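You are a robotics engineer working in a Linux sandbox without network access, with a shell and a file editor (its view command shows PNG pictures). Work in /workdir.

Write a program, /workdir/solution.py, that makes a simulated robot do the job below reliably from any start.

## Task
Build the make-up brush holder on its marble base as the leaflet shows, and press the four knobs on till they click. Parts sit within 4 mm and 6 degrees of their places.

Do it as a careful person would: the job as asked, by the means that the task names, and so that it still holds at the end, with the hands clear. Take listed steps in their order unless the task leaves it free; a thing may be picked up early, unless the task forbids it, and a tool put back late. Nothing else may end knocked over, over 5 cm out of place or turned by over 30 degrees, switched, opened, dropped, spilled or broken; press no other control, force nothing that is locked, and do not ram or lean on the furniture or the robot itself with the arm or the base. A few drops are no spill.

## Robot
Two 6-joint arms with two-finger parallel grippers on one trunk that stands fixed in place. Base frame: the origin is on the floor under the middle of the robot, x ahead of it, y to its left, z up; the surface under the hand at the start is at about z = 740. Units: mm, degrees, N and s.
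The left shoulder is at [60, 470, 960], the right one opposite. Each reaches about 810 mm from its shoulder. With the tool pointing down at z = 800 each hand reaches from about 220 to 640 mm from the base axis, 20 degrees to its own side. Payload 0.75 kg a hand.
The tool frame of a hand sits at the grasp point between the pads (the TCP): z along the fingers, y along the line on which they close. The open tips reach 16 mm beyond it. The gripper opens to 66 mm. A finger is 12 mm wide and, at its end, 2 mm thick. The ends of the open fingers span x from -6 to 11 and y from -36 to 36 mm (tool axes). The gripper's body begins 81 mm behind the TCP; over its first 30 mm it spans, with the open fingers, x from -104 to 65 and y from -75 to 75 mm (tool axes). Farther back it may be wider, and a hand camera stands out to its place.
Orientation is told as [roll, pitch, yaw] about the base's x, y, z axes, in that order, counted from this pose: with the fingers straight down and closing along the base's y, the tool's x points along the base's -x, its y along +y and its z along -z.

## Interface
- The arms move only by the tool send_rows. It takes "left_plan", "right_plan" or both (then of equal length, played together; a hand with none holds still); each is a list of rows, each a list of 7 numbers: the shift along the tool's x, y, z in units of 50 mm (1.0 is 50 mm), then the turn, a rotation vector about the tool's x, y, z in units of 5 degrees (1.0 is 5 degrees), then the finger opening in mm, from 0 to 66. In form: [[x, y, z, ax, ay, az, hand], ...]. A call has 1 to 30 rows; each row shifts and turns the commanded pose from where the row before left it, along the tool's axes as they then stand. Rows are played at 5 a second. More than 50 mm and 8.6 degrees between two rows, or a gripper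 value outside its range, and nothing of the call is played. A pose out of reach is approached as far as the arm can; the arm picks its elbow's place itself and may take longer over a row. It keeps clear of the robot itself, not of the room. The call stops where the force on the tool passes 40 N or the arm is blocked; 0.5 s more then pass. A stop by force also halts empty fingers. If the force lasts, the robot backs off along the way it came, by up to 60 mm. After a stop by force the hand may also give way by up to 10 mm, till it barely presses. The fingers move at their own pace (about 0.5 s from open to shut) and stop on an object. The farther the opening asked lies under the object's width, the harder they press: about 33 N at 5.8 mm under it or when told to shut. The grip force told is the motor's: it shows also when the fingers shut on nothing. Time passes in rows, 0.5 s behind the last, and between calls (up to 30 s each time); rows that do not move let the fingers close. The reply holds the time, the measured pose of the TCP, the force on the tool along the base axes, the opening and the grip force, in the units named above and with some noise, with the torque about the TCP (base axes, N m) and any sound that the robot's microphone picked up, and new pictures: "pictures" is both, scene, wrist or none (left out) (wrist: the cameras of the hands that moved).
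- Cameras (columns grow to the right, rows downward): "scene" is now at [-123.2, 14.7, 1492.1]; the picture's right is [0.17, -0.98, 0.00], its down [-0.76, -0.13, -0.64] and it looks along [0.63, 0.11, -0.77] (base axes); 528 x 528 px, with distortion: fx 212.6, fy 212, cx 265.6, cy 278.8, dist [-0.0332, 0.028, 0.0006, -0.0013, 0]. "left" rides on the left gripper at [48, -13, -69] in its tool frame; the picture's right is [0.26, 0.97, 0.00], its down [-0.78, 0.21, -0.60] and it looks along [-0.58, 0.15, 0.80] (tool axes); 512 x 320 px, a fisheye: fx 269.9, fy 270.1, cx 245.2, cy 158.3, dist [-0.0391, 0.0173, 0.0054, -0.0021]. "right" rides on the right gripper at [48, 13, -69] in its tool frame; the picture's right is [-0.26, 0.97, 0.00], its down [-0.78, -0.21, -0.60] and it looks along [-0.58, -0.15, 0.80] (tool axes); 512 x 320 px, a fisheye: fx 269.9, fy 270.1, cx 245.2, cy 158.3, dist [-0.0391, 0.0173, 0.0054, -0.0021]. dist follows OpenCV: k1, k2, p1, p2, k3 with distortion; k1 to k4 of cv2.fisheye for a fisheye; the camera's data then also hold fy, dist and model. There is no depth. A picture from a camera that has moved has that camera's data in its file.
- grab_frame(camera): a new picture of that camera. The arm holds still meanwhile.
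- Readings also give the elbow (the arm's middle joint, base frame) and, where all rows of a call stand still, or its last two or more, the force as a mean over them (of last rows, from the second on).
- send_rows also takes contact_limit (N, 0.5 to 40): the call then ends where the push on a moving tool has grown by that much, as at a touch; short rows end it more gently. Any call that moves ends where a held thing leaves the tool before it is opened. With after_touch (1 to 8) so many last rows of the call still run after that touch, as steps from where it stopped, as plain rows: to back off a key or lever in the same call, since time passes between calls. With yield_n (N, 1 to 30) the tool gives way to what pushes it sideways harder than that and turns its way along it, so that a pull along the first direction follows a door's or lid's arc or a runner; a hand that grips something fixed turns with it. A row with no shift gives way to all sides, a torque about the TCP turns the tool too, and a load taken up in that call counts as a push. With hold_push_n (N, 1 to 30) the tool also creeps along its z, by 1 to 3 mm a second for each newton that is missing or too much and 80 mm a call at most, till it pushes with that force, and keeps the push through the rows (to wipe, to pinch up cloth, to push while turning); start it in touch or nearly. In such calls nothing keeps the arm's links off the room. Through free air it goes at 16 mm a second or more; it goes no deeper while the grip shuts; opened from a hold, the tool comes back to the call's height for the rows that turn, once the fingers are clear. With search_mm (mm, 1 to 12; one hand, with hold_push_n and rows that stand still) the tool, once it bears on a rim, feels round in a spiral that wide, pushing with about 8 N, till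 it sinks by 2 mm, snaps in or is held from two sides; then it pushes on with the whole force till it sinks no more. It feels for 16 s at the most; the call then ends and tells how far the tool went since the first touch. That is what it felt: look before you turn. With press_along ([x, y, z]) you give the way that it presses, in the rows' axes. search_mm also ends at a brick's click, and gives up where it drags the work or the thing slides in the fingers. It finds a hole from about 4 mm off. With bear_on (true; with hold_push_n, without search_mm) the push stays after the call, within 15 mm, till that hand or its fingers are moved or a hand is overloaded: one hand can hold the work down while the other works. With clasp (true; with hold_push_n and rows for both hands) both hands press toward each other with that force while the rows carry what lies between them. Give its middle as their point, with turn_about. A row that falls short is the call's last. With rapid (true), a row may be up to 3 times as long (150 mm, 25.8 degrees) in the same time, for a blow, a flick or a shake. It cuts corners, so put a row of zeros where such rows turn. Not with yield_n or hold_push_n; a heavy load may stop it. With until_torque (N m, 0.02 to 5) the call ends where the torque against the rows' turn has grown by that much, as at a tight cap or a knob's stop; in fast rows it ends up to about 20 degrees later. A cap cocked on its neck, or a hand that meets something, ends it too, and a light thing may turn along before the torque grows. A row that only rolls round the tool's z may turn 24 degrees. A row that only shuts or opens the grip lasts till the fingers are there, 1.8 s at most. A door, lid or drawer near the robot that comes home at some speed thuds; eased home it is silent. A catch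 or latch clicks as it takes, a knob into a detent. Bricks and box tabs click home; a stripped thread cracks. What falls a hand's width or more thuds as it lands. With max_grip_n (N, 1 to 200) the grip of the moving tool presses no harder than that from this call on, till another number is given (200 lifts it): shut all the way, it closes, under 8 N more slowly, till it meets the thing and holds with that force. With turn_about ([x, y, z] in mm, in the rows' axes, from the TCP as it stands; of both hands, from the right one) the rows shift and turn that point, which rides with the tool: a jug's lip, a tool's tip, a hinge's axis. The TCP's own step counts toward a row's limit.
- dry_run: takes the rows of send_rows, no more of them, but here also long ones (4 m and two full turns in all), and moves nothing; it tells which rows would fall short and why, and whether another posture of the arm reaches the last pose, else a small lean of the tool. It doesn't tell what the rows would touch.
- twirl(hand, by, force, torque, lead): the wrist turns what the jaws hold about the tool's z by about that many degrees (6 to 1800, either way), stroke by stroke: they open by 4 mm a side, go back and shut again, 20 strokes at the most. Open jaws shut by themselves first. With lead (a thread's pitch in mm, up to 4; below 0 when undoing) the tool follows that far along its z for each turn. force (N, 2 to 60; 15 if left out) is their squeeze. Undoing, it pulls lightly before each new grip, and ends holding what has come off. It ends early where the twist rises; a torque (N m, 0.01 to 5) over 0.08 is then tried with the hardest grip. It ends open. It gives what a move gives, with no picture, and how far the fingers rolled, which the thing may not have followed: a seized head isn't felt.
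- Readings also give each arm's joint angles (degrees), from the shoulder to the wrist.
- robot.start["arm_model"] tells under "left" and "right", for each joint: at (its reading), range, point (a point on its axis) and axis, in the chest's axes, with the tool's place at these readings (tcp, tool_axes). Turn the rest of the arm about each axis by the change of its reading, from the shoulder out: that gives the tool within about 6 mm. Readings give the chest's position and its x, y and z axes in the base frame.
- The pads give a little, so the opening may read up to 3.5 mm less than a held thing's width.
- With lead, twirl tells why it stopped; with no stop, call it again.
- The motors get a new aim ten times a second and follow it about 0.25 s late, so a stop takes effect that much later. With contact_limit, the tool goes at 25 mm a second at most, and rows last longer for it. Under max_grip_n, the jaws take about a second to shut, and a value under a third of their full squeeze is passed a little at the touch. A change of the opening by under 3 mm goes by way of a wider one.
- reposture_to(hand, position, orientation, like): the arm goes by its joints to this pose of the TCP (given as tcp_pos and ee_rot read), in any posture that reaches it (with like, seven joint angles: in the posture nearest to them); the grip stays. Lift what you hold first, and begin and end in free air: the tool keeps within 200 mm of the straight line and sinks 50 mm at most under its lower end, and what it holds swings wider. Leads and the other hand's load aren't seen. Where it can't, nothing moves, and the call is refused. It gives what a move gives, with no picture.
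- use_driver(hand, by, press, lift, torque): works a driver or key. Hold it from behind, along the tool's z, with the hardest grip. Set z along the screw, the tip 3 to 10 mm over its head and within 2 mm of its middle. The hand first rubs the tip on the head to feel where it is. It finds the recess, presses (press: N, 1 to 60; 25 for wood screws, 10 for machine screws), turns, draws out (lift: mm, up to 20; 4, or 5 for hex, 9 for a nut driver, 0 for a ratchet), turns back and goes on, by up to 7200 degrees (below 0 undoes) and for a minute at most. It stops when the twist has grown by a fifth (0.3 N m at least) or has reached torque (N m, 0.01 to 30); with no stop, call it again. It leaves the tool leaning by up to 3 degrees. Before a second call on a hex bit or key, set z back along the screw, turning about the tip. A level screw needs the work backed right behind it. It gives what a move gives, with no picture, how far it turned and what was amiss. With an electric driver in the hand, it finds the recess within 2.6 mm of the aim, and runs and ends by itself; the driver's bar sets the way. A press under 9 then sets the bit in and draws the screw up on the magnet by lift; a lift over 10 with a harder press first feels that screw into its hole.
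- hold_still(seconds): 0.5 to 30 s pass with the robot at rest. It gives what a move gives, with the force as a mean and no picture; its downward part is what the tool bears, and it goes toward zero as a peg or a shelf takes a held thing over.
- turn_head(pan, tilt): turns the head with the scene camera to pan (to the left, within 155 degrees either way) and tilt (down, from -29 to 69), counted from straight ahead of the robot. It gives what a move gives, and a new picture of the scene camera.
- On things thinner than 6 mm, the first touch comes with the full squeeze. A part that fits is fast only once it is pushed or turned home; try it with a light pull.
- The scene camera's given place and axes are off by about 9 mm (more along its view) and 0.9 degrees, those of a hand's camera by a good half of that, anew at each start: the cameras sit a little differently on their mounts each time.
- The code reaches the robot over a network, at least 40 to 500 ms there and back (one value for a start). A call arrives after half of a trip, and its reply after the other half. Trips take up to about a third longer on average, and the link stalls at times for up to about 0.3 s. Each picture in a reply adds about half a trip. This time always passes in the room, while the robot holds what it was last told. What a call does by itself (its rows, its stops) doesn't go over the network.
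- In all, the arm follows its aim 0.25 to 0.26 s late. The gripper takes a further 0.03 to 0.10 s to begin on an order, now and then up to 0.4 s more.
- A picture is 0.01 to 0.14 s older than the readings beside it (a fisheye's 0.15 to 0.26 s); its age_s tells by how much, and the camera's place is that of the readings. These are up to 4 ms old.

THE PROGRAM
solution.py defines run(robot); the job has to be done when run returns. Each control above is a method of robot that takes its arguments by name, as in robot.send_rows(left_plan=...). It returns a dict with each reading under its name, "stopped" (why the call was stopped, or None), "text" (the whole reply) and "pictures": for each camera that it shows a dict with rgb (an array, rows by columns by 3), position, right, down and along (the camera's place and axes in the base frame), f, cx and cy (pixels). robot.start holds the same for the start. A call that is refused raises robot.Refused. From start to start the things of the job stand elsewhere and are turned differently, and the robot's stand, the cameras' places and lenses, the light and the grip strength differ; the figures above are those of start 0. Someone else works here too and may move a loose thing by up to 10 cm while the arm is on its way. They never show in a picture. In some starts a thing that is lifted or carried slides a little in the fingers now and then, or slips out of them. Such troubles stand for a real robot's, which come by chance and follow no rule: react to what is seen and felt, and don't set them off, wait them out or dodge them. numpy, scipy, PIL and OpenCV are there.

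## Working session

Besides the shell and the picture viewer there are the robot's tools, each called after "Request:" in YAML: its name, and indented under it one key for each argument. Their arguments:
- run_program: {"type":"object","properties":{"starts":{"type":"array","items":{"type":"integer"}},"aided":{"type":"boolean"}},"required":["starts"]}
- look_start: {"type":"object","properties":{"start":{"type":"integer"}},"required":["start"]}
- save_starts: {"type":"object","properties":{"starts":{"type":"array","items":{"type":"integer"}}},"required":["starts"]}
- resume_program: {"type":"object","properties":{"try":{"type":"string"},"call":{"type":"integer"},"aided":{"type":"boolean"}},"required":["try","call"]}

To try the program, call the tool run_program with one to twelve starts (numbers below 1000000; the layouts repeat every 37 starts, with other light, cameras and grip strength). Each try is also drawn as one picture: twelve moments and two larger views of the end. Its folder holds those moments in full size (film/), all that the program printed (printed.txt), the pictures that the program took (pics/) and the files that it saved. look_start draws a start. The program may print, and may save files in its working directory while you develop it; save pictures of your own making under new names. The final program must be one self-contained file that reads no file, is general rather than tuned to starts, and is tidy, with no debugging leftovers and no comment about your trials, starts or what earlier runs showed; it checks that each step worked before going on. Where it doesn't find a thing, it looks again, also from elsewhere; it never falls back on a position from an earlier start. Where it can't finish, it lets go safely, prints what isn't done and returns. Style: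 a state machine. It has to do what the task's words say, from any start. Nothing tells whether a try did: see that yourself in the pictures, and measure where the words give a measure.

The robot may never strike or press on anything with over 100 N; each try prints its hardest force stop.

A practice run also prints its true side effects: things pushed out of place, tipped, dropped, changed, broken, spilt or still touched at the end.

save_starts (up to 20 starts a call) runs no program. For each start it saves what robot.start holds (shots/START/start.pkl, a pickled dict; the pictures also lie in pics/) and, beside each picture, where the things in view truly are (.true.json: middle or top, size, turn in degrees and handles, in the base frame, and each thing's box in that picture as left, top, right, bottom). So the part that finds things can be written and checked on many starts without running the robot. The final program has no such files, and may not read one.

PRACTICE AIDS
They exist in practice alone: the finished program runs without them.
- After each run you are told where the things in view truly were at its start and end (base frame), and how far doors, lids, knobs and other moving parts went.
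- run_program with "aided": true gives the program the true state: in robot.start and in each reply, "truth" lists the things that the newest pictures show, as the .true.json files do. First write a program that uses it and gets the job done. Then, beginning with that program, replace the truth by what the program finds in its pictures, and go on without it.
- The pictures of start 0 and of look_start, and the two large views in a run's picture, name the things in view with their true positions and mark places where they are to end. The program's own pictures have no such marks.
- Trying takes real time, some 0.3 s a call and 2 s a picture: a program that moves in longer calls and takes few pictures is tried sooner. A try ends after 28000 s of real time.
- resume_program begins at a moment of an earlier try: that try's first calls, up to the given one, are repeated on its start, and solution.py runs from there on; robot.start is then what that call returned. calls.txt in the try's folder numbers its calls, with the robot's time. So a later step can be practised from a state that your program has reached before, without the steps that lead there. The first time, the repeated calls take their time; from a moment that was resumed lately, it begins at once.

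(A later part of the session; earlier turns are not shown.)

View /workdir/tmp/m.png

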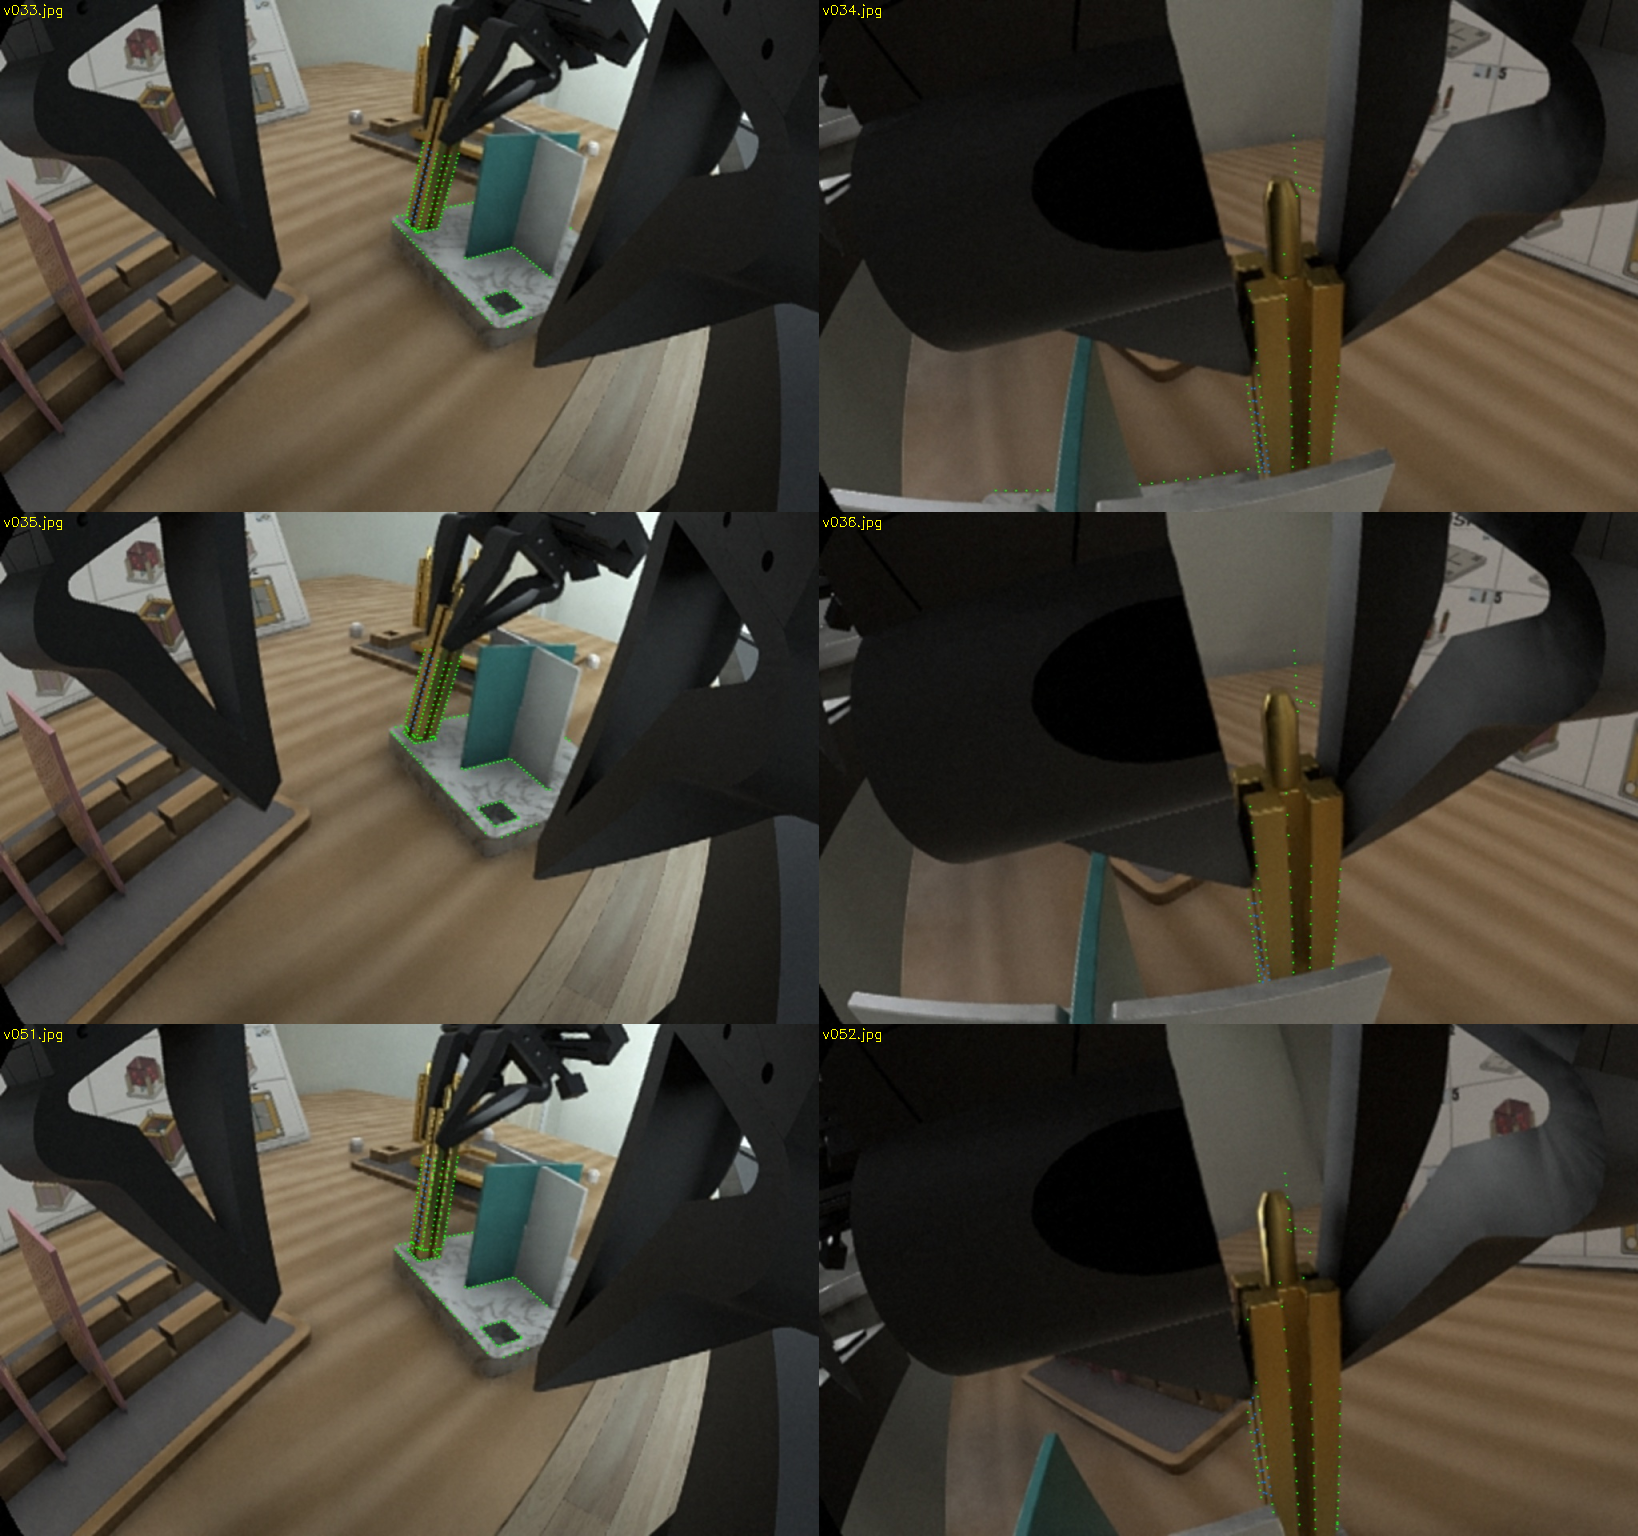

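```bash
cd /workdir; grep -A14 "pick knob" runs/019_start3/log.txt | tail -15 | cut -c1-160; for s in 11 19; do awk '/== seat pink pane 0/{n++} n==1' runs/019_start$s/log.txt | grep -E "look|seat|^  " | cut -c1-150 | head -24; done
```

```text
[448 689s] pick knob right [571.8 -42.6 740. ] tilt 32
       v127 knob  r:0.55/8; knob  r:0.53/8;
[458 708s] == carry
       v129 marbl  l:0.74/18 r!0.00/0; knob  l!0.00/0 r:0.40/5 l!0.00/0 r:0.40/5 l!0.00/0 r:0.40/5; top  l:0.78/24 r:0.62/21;
[461 713s] look [ 0.6 -3.9 24.1 -0.6  0.1 -0.5] [1.  0.8 0.5] [ 0.3 -0.6  0.5  0.1 -0.  -0.1]
[461 713s] == seat knob 0
[464 717s] hover [ 1.3 -0.5 13.   0.2 -0.2 -0.1]
       v131 marbl  l:0.76/18 r!0.00/0; knob  l!0.00/0 r:0.39/5 l!0.00/0 r!0.38/5 l!0.00/0 r!0.36/5; top  l:0.76/21 r:0.62/22;
[465 718s] look [ 1.5 -0.6 12.9  0.2 -0.2 -0. ] [0.8 0.7 0.5] [ 0.4 -0.5  0.5  0.  -0.  -0.1]
[466 719s] hover [ 0.9 -0.4 14.1  0.   0.   0.1]
[467 721s] press [ 2.9  1.  10.   0.7 -0.7  0.1]
[468 726s] trace [ 4.7  0.3  9.8  0.5 -0.7  0. ]
       v133 marbl  l:0.72/18 r!0.00/0; knob  l!0.00/0 r:0.37/6 l!0.00/0 r!0.37/6 l!0.00/0 r!0.37/6; top  l:0.74/18 r:0.61/21;
[469 727s] look [ 4.5 -0.1 10.1  0.6 -0.8 -0. ] [0.8 0.7 0.5] [ 1.1 -0.8  0.7  0.2 -0.  -0.3]
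[469 727s] == seat knob 1
[259 391s] == seat pink pane 0
       v71 marbl  r:0.78/27 l:0.74/27; pink  r:0.49/10 l:0.64/9; post  r:0.40/8 l!0.00/2 r:0.42/9 l!0.00/3; post  r:0.59/13 l:0.68/10;
[265 397s] look [ 1.7 -1.  87.2 -0.1 -3.2  0.2] [0.6 0.3 0.5] [ 0.3 -0.3 -0.3  0.2 -0.  -0.4] [-0.2  0.   0.   0.3  0.4 -0.1]
       v73 marbl  r:0.78/27 l:0.74/26; pink  r:0.52/11 l:0.67/9; post  r:0.37/8 l!0.00/2 r!0.37/8 l!0.00/2; post  r:0.57/12 l:0.66/11;
[278 422s] look [-0.4 -0.9 85.3  0.  -4.4  0.1] [0.6 0.3 0.5] [ 0.3 -0.3 -0.4 -0.4 -0.4 -0.4] [-0.2  0.  -0.   0.2  0.6 -0.3]
[278 422s] == seat pink pane 1
       v75 marbl  r:0.77/26 l:0.74/26; pink  r:0.57/9 l:0.64/7; post  r:0.38/7 l!0.00/0 r!0.39/7 l!0.00/0; post  r:0.58/12 l:0.64/10;
[288 435s] look [-0.3  0.  61.6 -0.1 -0.   0.2] [0.6 0.3 0.5] [ 0.3 -0.3 -0.4 -0.3 -0.8 -0.3] [-0.3  0.  -0.1  0.2  0.6 -0.3]
       v77 marbl  r:0.68/21 l:0.77/21; pink  r!0.22/3 l!0.00/0 r!0.39/3 l!0.00/0 r:0.48/3 l!0.00/1; post  r:0.46/4 l:0.84/4; post  r:0.59/10 l:0.61/14
[293 442s] look [ 1.1 -2.1  4.4 -0.5 -2.7 -0.1] [3.3 0.4 1. ] [ 0.3 -0.3 -0.1  0.5 -0.2 -0.3] [-0.2 -0.1 -0.1  0.5  0.5 -0.2]
[293 442s] == seat pink pane 2
       v79 marbl  r:0.80/27 l:0.62/29; pink  r!0.29/10 l:0.39/10 r:0.50/10 l!0.13/9 r:0.50/10 l!0.13/9; post  r:0.36/10 l!0.00/1 r!0.39/10 l!0.00/1; p
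[305 458s] look [ 6.6  1.9 89.6 -7.8 -4.8  0.1] [1.  0.4 1.1] [ 0.3 -0.3 -0.1  0.6 -0.5 -0.3] [-0.2 -0.  -0.3 -0.3  0.7 -0.3]
[305 458s] == seat pink pane 3
       v81 marbl  r:0.76/26 l:0.72/26; pink  r!0.22/8 l:0.39/8 r:0.67/8 l:0.60/7; post  r:0.36/7 l!0.00/0 r!0.37/8 l!0.00/0; post  r:0.42/12 l!0.27/9 
[313 470s] look [-5.3  0.3 54.8 -0.1  5.7  0.1] [0.8 0.3 0.6] [ 0.3 -0.4 -0.1 -0.3 -1.4 -0.2] [-0.2 -0.1 -0.2 -0.2 -3.2 -0.3]
       v83 marbl  r:0.75/25 l:0.76/24; pink  r:0.66/8 l:0.60/8; post  r:0.37/8 l!0.00/0 r!0.38/8 l!0.00/0; post  r:0.63/13 l:0.65/7;
[314 471s] look [-5.4  0.6 54.3 -0.   5.7  0.2] [0.7 0.3 0.5] [ 0.4 -0.4 -0.1 -0.6 -1.8 -0. ] [-0.2 -0.2 -0.2 -0.3 -3.2 -0.4]
[314 471s] == seat pink pane 4
       v85 marbl  r:0.77/25 l:0.75/25; pink  r:0.57/8 l:0.60/8; post  r:0.35/8 l!0.00/1 r!0.36/8 l!0.00/1; post  r:0.53/13 l:0.34/10 r:0.55/12 l:0.65/
[324 487s] look [-1.3  3.3 57.5  0.4  0.1  0. ] [0.7 0.3 0.5] [ 0.4 -0.4 -0.2 -0.7 -2.4  0. ] [-0.1 -0.2 -0.3 -2.5  0.2 -0.7]
       v87 marbl  r:0.69/21 l:0.78/20; pink  r:0.36/3 l!0.16/3 r:0.40/3 l!0.11/3 r:0.41/3 l!0.22/4; post  r:0.48/3 l!0.19/3 r:0.45/4 l:0.84/3; post  r
[329 494s] look [-0.  -1.7  2.2 -0.3 -0.7 -0.1] [1.6 0.4 0.7] [ 0.4 -0.4 -0.1  0.7 -0.9  0.1] [-0.  -0.1  0.1  0.2  0.2 -0.3]
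       v89 marbl  r:0.72/21 l:0.76/27; pink  r:0.47/3 l:0.64/9;
[262 370s] == seat pink pane 0
       v68 marbl  r:0.82/27 l:0.62/24; pink  r:0.76/9 l:0.48/9; post  r:0.72/17 l!0.00/2; post  r:0.58/16 l:0.61/5;
[267 375s] look [-0.1  0.6 89.3 -0.1 -2.9  0.2] [0.4 0.3 0.3] [ 0.3 -0.1  0.2 -0.3 -0.1  0.5] [ 0.1  0.1  0.4  0.3 -0.1 -0.1]
       v70 marbl  r:0.76/27 l:0.64/23; pink  r:0.75/9 l:0.44/9; post  r:0.73/17 l!0.00/1; post  r:0.58/15 l!0.14/4 r:0.59/15 l:0.58/5;
[274 381s] look [ 2.7 -5.9 86.8 -1.1 -3.3  0.1] [0.4 0.3 0.3] [ 0.4 -0.2  0.2 -0.5 -0.   0.7] [ 0.   0.1  0.7  1.  -1.7 -0.1]
[274 381s] == seat pink pane 1
       v72 marbl  r:0.79/27 l:0.61/24; pink  r:0.73/9 l:0.42/9; post  r:0.71/17 l!0.00/1; post  r:0.56/16 l:0.58/5;
[281 388s] look [ 2.  -5.4 86.6 -1.1 -3.1  2.1] [0.4 0.3 0.3] [ 0.4 -0.2  0.2 -0.5 -0.2  0.9] [ 0.2  0.1  0.4  1.  -1.7 -0.1]
[281 388s] == seat pink pane 2
       v74 marbl  r:0.76/27 l:0.57/23; pink  r:0.73/10 l:0.34/9; post  r:0.66/17 l!0.00/2; post  r:0.31/18 l!0.21/3 r:0.59/14 l:0.66/4;
[291 397s] look [ 6.9  0.4 86.6 -8.6 -4.1  2. ] [0.4 0.3 0.3] [ 0.4 -0.2  0.2  1.6  0.2  1. ] [0.1 0.2 0.5 3.  1.4 0.2]
[291 397s] == seat pink pane 3
       v76 marbl  r:0.77/26 l:0.68/22; pink  r:0.78/9 l:0.48/8; post  r:0.66/17 l:0.62/5; post  r:0.36/16 l!0.16/5 r:0.51/18 l:0.48/4;
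[301 419s] look [ 5.3  4.  84.5  0.6 -5.6 -0.9] [0.4 0.3 0.3] [ 0.3 -0.2  0.3 -0.1 -0.4  1.2] [ 0.1  0.3  0.3  0.2 -0.2  0.6]
[301 419s] == seat pink pane 4
       v78 marbl  r:0.78/27 l:0.69/18; pink  r:0.68/8 l:0.51/7; post  r:0.68/17 l!0.00/0; post  r:0.55/15 l:0.64/7;
[311 432s] look [-0.6  1.1 61.9  0.  -0.1 -0.4] [0.4 0.3 0.3] [ 0.4 -0.2  0.3 -0.2  0.1  1.4] [0.1 0.1 0.1 0.  0.7 0.4]
       v80 marbl  r:0.67/20 l:0.64/17; pink  r:0.43/4 l!0.00/2 r:0.51/4 l!0.00/1 r:0.49/4 l!0.00/2; post  r:0.67/17 l!0.00/0; post  r:0.76/9 l:0.51/14
[316 439s] look [-0.  -0.6  1.5 -0.2 -0.1 -0. ] [1.3 0.3 0.4] [ 0.4 -0.2  0.4 -0.3 -0.1  1.6] [0.2 0.  0.  0.1 0.1 0.4]
       v82 marbl  r:0.69/20 l:0.66/25; pink  r:0.52/4 l:0.56/10;
   left at [-0.1  0.2  0.5 -0.1 -0.9  0.2]
       v84 pink  l:0.54/15; pink  l:0.56/17;
       v86 marbl  r:0.84/25 l:0.50/15; pink  r:0.75/10 l:0.35/10; post  r:0.52/12 l:0.60/4; post  r:0.53/12 l:0.67/5;
[334 466s] look [ -0.9  -0.8 113.   -0.1  -0.1  -0.8] [0.4 0.3 0.4] [ 0.5 -0.1  0.2 -0.4  0.1  1.7] [ 0.2  0.   0.2 -0.2 -0.3  0. ]
```

```bash
cd /workdir; ls; wc -l src/*; cat src/a_geom.py src/b_shapes.py
```

```text
dev
pics
runs
shots
solution.py
src
start0
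tmp
  151 src/a_geom.py
  256 src/b_shapes.py
  358 src/c_filter.py
  122 src/ca_find.py
  188 src/d_hand.py
  184 src/e_plan.py
  130 src/f_parts.py
  318 src/g_fit.py
  397 src/h_job.py
 2104 total
"""Builds the make-up brush holder: dividers, posts, panes, frame and knobs on the marble base."""
import heapq
import itertools

import cv2
import numpy as np
from scipy.spatial.transform import Rotation

# ---------------------------------------------------------------- geometry

TABLE_Z = 740.0
DOWN = np.diag([-1.0, 1.0, -1.0])
UP = np.array([0.0, 0.0, 1.0])
RAD = np.pi / 180


def turn(vec):
    """Rotation matrix of a rotation vector in degrees."""
    return cv2.Rodrigues(np.asarray(vec, float) * RAD)[0]


def turn_of(R):
    """Rotation vector, in degrees, of a rotation matrix."""
    return Rotation.from_matrix(R).as_rotvec(degrees=True)


def frame(pos=(0, 0, 0), R=None, yaw=0.0):
    T = np.eye(4)
    T[:3, :3] = turn([0, 0, yaw]) if R is None else R
    T[:3, 3] = pos
    return T


def inverse(T):
    return frame(-T[:3, :3].T @ T[:3, 3], T[:3, :3].T)


def apply(T, points):
    return np.asarray(points, float) @ T[:3, :3].T + T[:3, 3]


def twist(v):
    return frame(v[:3], turn(v[3:6]))


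def twist_of(T):
    return np.r_[T[:3, 3], turn_of(T[:3, :3])]


def shifted(T, d):
    return frame(T[:3, 3] + d, T[:3, :3])


def about(point, vec):
    """A turn about a point."""
    return frame(point, turn(vec)) @ frame(-np.asarray(point, float))


def raised(height):
    return frame((0, 0, height))


def gap(A, B):
    """Shift and turn, along the world's axes, that take pose A to pose B."""
    return np.r_[B[:3, 3] - A[:3, 3], turn_of(B[:3, :3] @ A[:3, :3].T)]


def nudged(T, v):
    return frame(T[:3, 3] + v[:3], turn(v[3:6]) @ T[:3, :3])


def adjoint(T):
    """Maps a small twist in the frame T (mm, degrees) to the outer frame."""
    R, A = T[:3, :3], np.zeros((6, 6))
    A[:3, :3] = A[3:, 3:] = R
    A[:3, 3:] = np.cross(T[:3, 3], R.T).T * RAD
    return A


def norm(v):
    return float(np.linalg.norm(v))


def unit(v):
    v = np.asarray(v, float)
    return v / (np.linalg.norm(v, axis=-1, keepdims=True) + 1e-12)


def wrap(angle, period=360.0):
    return (angle + period / 2) % period - period / 2


def yaw_of(T):
    return np.degrees(np.arctan2(T[1, 0] - T[0, 1], T[0, 0] + T[1, 1]))


def lean_of(T):
    return np.degrees(np.arccos(np.clip(T[2, 2], -1, 1)))


def bearing(v):
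    return np.degrees(np.arctan2(v[1], v[0]))


def hand_axes(heading, tilt=0.0):
    """Tool pointing down, its camera looking along heading, the fingers tilted that way."""
    return turn([0, 0, heading]) @ turn([0, -tilt, 0]) @ DOWN


def read_pose(reply, side):
    R = Rotation.from_euler("xyz", reply[side + "_ee_rot"], degrees=True).as_matrix()
    return frame(reply[side + "_tcp_pos"], R @ DOWN)


def camera_pose(pic):
    u, _, v = np.linalg.svd(np.c_[pic["right"], pic["down"], pic["along"]])
    return frame(pic["position"], u @ v)


def project(pic, P):
    """Pixels of points given in the camera's frame."""
    k = pic["dist"]
    if pic["model"] == "fisheye":
        r = np.hypot(P[..., 0], P[..., 1]) + 1e-9
        t = np.minimum(np.arctan2(r, P[..., 2]), 1.6)
        s = t * t
        d = t * (1 + s * (k[0] + s * (k[1] + s * (k[2] + s * k[3])))) / r
        x, y = d * P[..., 0], d * P[..., 1]
    else:
        z = np.maximum(P[..., 2], 1e-3)
        a, b = P[..., 0] / z, P[..., 1] / z
        s = np.minimum(a * a + b * b, 4.0)
        d = 1 + s * (k[0] + s * (k[1] + s * k[4]))
        x = a * d + 2 * k[2] * a * b + k[3] * (s + 2 * a * a)
        y = b * d + 2 * k[3] * a * b + k[2] * (s + 2 * b * b)
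    return np.stack([pic["f"] * x + pic["cx"], pic["fy"] * y + pic["cy"]], -1)


def rays(pic, uv):
    """Unit rays, in the camera's frame, through pixels."""
    K = np.array([[pic["f"], 0, pic["cx"]], [0, pic["fy"], pic["cy"]], [0, 0, 1.0]])
    uv = np.asarray(uv, float).reshape(-1, 1, 2)
    undo = cv2.fisheye.undistortPoints if pic["model"] == "fisheye" else cv2.undistortPoints
    xy = undo(uv, K, np.asarray(pic["dist"], float)).reshape(-1, 2)
    return unit(np.c_[xy, np.ones(len(xy))])


def sample(image, uv, nearest=False, border=0):
    uv = uv.astype(np.float32)
    mode = cv2.INTER_NEAREST if nearest else cv2.INTER_LINEAR
    return cv2.remap(image, uv[..., 0], uv[..., 1], mode, borderValue=border)


# ---------------------------------------------------------------- shapes of the parts

# How the logarithm of (red, green, blue) changes on stepping off a material.
OFF_GOLD = (0.0, -0.7, 0.7)
OFF_PINK = (-0.5, 1.0, -0.5)
OFF_TEAL = (0.8, -0.8, 0.0)
OFF_PEARL = (0.3, -0.25, -0.35)
OFF_WHITE = (0.5, -0.05, -0.5)
OFF_GREY = (0.9, 0.0, -0.9)
OFF_BLACK = (0.6, 0.3, 0.0)
DARKER = (-0.33, -0.33, -0.33)
ANY = (0.0, 0.0, 0.0)

GOLD, PINK, GREEN, GREY, PALE, WOOD = range(6)  # the colours that are told apart

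BASE_HALF, BASE_HEIGHT = 60.0, 17.0
PITCH, SOCKET_HALF, SOCKET_DEPTH = 44.0, 8.2, 11.5
GROOVE_HALF, GROOVE_WIDTH, GROOVE_DEPTH = 38.9, 3.8, 4.0
POST_HALF, POST_BODY, POST_HEIGHT, PIN_RADIUS = 7.85, 95.0, 112.0, 2.9
PLATE_HALF = 1.5
PANE_SIZE, DIVIDER_SIZE = (79.0, 83.0), (77.0, 80.0)
FRAME_HALF, FRAME_INNER, FRAME_HEIGHT, HOLE_RADIUS = 54.0, 37.0, 6.0, 3.4
KNOB_RADIUS, KNOB_HEIGHT = 8.8, 17.7


class Shape:
    """Edge points and dots of colour of a thing, with the boxes that it fills."""

    def __init__(self, colour):
        self.colour = colour
        self.rows = np.zeros((0, 20))  # point, tangent, two face normals, two contrasts, share, step
        self.dots = np.zeros((0, 5))  # point, colour, weight
        self.boxes = []
        self.profile = None

    def edge(self, a, b, n1, n2, crease=ANY, rim=None, step=3.0, margin=1.0, worth=None):
        """A straight edge between two faces; crease is the contrast from the first to the second."""
        a, b = np.array(a, float), np.array(b, float)
        length = norm(b - a)
        count = max(1, int((length - 2 * margin) / step) + 1)
        along = np.linspace(margin, length - margin, count) if count > 1 else np.array([length / 2])
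        worth = min(count, 1 + length / 30) if worth is None else worth
        rest = np.r_[unit(b - a), n1, n2, self.colour if rim is None else rim, crease, worth / count, step]
        points = a + np.outer(along, unit(b - a))
        self.rows = np.r_[self.rows, np.c_[points, np.tile(rest, (count, 1))]]

    def loop(self, corners, z, facing=1, trim=1.0, **options):
        """The edges round a level face; corners run anticlockwise round the solid."""
        for a, b in zip(corners, np.roll(corners, -1, 0)):
            out = unit([b[1] - a[1], a[0] - b[0], 0])
            self.edge((*a, z), (*b, z), (0, 0, facing), out, margin=trim, **options)

    def ring(self, centre, radius, z, facing=1, hole=False, count=12, **options):
        angles = np.arange(count) * 2 * np.pi / count * (-1 if hole else 1)
        corners = np.c_[np.cos(angles), np.sin(angles)] * radius / np.cos(np.pi / count) + centre
        self.loop(corners, z, facing, worth=3 / count, step=9.0, trim=0.0, **options)

    def box(self, low, high):
        self.boxes.append((low, high))

    def paint(self, points, tint, weight=1.0):
        """Points that show a colour; with a weight below 0, points that do not."""
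        self.dots = np.r_[self.dots, np.c_[points, np.tile((tint, weight / len(points)), (len(points), 1))]]

    def cloud(self):
        """A few points that span the part."""
        return self.rows[::1 + len(self.rows) // 90, :3]

    def seen_from(self, eye):
        """Rows of point, tangent, outward direction, contrast, share, step and a mark for rims."""
        r = self.rows
        view = eye - r[:, :3]
        first, second = (view * r[:, 6:9]).sum(1) > 0, (view * r[:, 9:12]).sum(1) > 0
        rim = (first ^ second)[:, None]
        out = np.where(rim, r[:, 6:9] + r[:, 9:12], r[:, 9:12] - r[:, 6:9])
        rows = np.c_[r[:, :6], out, np.where(rim, r[:, 12:15], r[:, 15:18]), r[:, 18:20], rim][first | second]
        return rows if self.profile is None else np.r_[rows, self.round_rim(eye)]

    def round_rim(self, eye):
        """The outline of the turned portion, whose profile holds radius, height and slope."""
        radius, z, slope = self.profile.T
        out_r, out_z = np.cos(slope * RAD), np.sin(slope * RAD)
        c = (out_r * radius + out_z * (z - eye[2])) / (out_r * norm(eye[:2]) + 1e-9)
        keep = np.tile(abs(c) < 1, 2)
        swing = np.arccos(np.clip(c, -1, 1))
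        phi = np.arctan2(eye[1], eye[0]) + np.r_[swing, -swing]
        radial = np.c_[np.cos(phi), np.sin(phi)]
        points = np.c_[radial * np.tile(radius, 2)[:, None], np.tile(z, 2)]
        normal = np.c_[radial * np.tile(out_r, 2)[:, None], np.tile(out_z, 2)]
        rest = np.tile(np.r_[self.colour, 0.3, 1.5, 1.0], (len(phi), 1))
        return np.c_[points, unit(np.cross(normal, eye - points)), normal, rest][keep]


def rectangle(half_x, half_y, centre=(0, 0)):
    return np.array([(-half_x, -half_y), (half_x, -half_y), (half_x, half_y), (-half_x, half_y)]) + centre


def square(half, z, stops):
    """Points on the four sides of a level square."""
    side = np.array([(half, y, z) for y in stops])
    return np.concatenate([side @ turn([0, 0, 90 * k]).T for k in range(4)])


CORNERS = rectangle(PITCH, PITCH)


def base_shape():
    """Origin in the middle of the top face."""
    s = Shape(OFF_GREY)
    s.loop(rectangle(BASE_HALF, BASE_HALF), 0, trim=6.0, step=4.0, crease=DARKER)
    for corner in CORNERS:
        s.loop(rectangle(SOCKET_HALF, SOCKET_HALF, corner)[::-1], 0, crease=DARKER, rim=DARKER, step=2.5)
    w, n = GROOVE_WIDTH / 2, GROOVE_HALF
    arm = np.array([(w, -w, 0), (n, -w, 0), (n, w, 0)])
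    cross = np.concatenate([arm @ turn([0, 0, 90 * k]).T for k in range(4)])[::-1, :2]
    s.loop(cross, 0, crease=DARKER, rim=DARKER, trim=1.5)
    s.box((-BASE_HALF + 1, -BASE_HALF + 1, -BASE_HEIGHT), (BASE_HALF - 1, BASE_HALF - 1, 0))
    s.paint(np.r_[square(55, 0, (-28, 0, 28, 55)), square(22, 0, (22,))], PALE, 1.0)
    s.paint(square(67, 0, (-50, -25, 0, 25, 50)), PALE, -0.8)
    s.paint(square(PITCH, 0, (PITCH,)), PALE, -0.2)
    return s


def plate_shape(size, colour, tint, slot=None):
    """Origin in the middle of the lower edge, x along it; slot gives the heights of the cut."""
    s = Shape(colour)
    w, h, t = size[0] / 2, size[1], PLATE_HALF
    spans = [(-w, w)] if slot is None else [(-w, -4.0), (4.0, w)]
    for y in (-1, 1):
        for x in (-1, 1):
            s.edge((x * w, y * t, 0), (x * w, y * t, h), (0, y, 0), (x, 0, 0), margin=2.5)
            if slot:
                s.edge((x * 1.9, y * t, slot[0]), (x * 1.9, y * t, slot[1]), (0, y, 0), (-x, 0, 0), margin=5.0)
        for a, b in spans:
            s.edge((a, y * t, h), (b, y * t, h), (0, y, 0), (0, 0, 1), margin=2.5)
            s.edge((a, y * t, 0), (b, y * t, 0), (0, y, 0), (0, 0, -1), margin=2.5)
    for x in (-1, 1):
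        s.edge((x * w, -t, h), (x * w, t, h), (x, 0, 0), (0, 0, 1), worth=0.5)
    if slot is None:
        s.box((-w, -t, 0), (w, t, h))
    else:
        s.box((-w, -t, 0), (-1.9, t, h))
        s.box((1.9, -t, 0), (w, t, h))
        s.box((-3, -t, slot[1] % h), (3, t, slot[0] or h))
    s.paint([(x, 0, z) for x in (7 - w, 10, w - 7) for z in (h - 30, h - 6)], tint)
    return s


def post_shape():
    """Origin in the middle of the foot."""
    s = Shape(OFF_GOLD)
    a, g, top = POST_HALF, 2.0, POST_BODY
    for k in range(4):
        R = turn([0, 0, 90 * k])
        x, y = R[:, 0], R[:, 1]
        s.edge(a * (x + y), a * (x + y) + top * UP, x, y, margin=3.0)
        for side in (-1, 1):
            lip = a * x + side * g * y
            s.edge(lip, lip + top * UP, x, -side * y, crease=DARKER, rim=DARKER, margin=4.0, step=4.0, worth=2)
            for z, facing in ((0, -UP), (top, UP)):
                s.edge(lip + z * UP, a * (x + side * y) + z * UP, x, facing, step=1.5, margin=1.4, worth=0.7)
    s.profile = np.array([(PIN_RADIUS, top + z, 0) for z in (2, 4, 6, 8, 10, 12)])
    s.ring((0, 0), 1.6, POST_HEIGHT - 0.3, count=6)
    s.box((-a, -a, 0), (a, a, top))
    s.box((-2, -2, top), (2, 2, POST_HEIGHT))
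    s.paint([(0, 0, z) for z in (22, 45, 68, 91)], GOLD)
    return s


def frame_shape():
    """Origin in the middle of the underside."""
    s = Shape(OFF_GOLD)
    a, b, h = FRAME_HALF, FRAME_INNER, FRAME_HEIGHT
    for z, facing in ((h, 1), (0, -1)):
        s.loop(rectangle(a, a), z, facing, trim=6.0, step=4.0)
        s.loop(rectangle(b, b)[::-1], z, facing, trim=4.0, step=4.0)
    for corner in CORNERS:
        s.ring(corner, HOLE_RADIUS, h, hole=True, crease=DARKER, rim=DARKER)
    for low, high in (((-a, -a), (a, -b)), ((-a, b), (a, a)), ((-a, -b), (-b, b)), ((b, -b), (a, b))):
        s.box((*low, 0), (*high, h))
    s.paint(square(46, h, (-30, 0, 30)), GOLD, 2.0)
    s.paint(np.r_[square(25, h, (0,)), square(64, h, (-30, 30))], GOLD, -1.0)
    return s


def knob_shape():
    """Origin in the middle of the foot: a cylinder with a cap on it."""
    s = Shape(OFF_PEARL)
    r, neck = KNOB_RADIUS, KNOB_HEIGHT - KNOB_RADIUS
    dome = [(r * np.cos(a * RAD), neck + r * np.sin(a * RAD), a) for a in range(3, 90, 4)]
    s.profile = np.array([(r, z, 0) for z in np.linspace(2.5, neck - 1, 3)] + dome)
    for angle in range(0, 360, 20):
        out, along = turn([0, 0, angle])[:, :2].T
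        s.edge(r * out - along, r * out + along, out, -UP, worth=0.15)
        s.edge(r * out - along + 10.8 * UP, r * out + along + 10.8 * UP, unit(out + 0.3 * UP), out, DARKER, worth=0.25)
    s.box((-6, -6, 0), (6, 6, 10))
    s.box((-3, -3, 0), (3, 3, 16))
    s.paint(np.r_[square(3.5, 11, (0,)), [(0, 0, 15)]], PALE, 1.0)
    s.paint(np.r_[square(19, 9, (0,)), square(14, 9, (14,))], PALE, -1.5)
    return s


def block_shape(*boxes):
    """An obstacle that is never fitted."""
    s = Shape(ANY)
    s.boxes = list(boxes)
    return s


def leaflet_shape():
    """A sheet that leans back on an easel; origin in the middle of its foot."""
    s = block_shape(*(((15 * k - 4, -214, 0), (170, 214, 34 * k + 34)) for k in range(8)))
    lean = turn([0, 25, 0]).T
    for weight, y, z in ((1.0, 202, 9), (-1.0, 220, -12)):
        rim = [(0, v, z) for v in np.linspace(-195, 195, 14)] + [(0, v, h) for v in (-y, y) for h in range(20, 150, 30)]
        s.paint(np.array(rim) @ lean, PALE, weight)
    return s


DECK = block_shape(((-300, -620, 800), (188, 620, 835)))  # the plate that the arms stand on
RACK = block_shape(((-75, -27, 0), (75, 223, 10)), ((-31, -17, 0), (-17, 217, 29)), ((17, -17, 0), (31, 217, 29)))
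BOARD = block_shape(((-172, -125, 0), (28, 125, 9)), ((-15, -112, 0), (15, 112, 22)),
                    ((-162, 20, 0), (-38, 30, 21)), ((-162, 80, 0), (-38, 90, 21)))


# One finger: x and z as in the tool's frame, y outward from its tip's inner face.
FINGER_EDGES = (((6.4, 0, 16), (-0.86, 0, 16), (0, -0.5, 1)),
                ((-1.7, 0.25, 13.6), (-23.25, 6.25, -45), (-1, -1, 0.3)),
                ((9.3, 3.1, 14), (17.7, 21.4, -28.2), (1, 1, 0.5)))
FINGER_HULLS = ([(7, 0, 16), (-1, 0, 16), (9, 2.2, 16), (-1, 2.2, 16), (19, 5, -38), (20, 25, -38),
                 (-20, 5, -38), (-20, 25, -38)],
                [(x, y, z) for y in (5, 29) for x, z in ((19, -38), (26, -45), (28, -53), (24, -60), (20, -62),
                                                         (-26, -62), (-20, -38))],
                [(x, y, z) for x in (-26, 20) for y in (6, 32) for z in (-60, -85)])
BODY_HULLS = ([(x, y, z) for x in (-22, 22) for y in (-75, 75) for z in (-81, -110)],
              [(x, y, z) for x in (-30, 30) for y in (-32, 32) for z in (-81, -230)],
              [(x, y, z) for x in (-106, -30) for y in (-26, 26) for z in (-81, -140)],
              [(x, y, z) for x in (22, 68) for y in (-28, 28) for z in (-58, -100)])


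def finger_hulls(width):
    return [(np.array(h) + (0, width / 2, 0)) * (1, side, 1) for h in FINGER_HULLS for side in (-1, 1)]


def fingers_shape(width):
    s = Shape(OFF_BLACK)
    for side in (-1, 1):
        for a, b, out in FINGER_EDGES:
            a, b = ((np.array(p) + (0, width / 2, 0)) * (1, side, 1) for p in (a, b))
            towards = unit(np.array([48, 0, -69]) - (a + b) / 2)
            across = unit(np.cross(b - a, towards))
            across *= np.sign(across @ (np.array(out) * (1, side, 1)))
            s.edge(a, b, 0.2 * across + towards, 0.2 * across - towards, step=2.0, margin=1.8, worth=norm(b - a) / 7)
    return s
```

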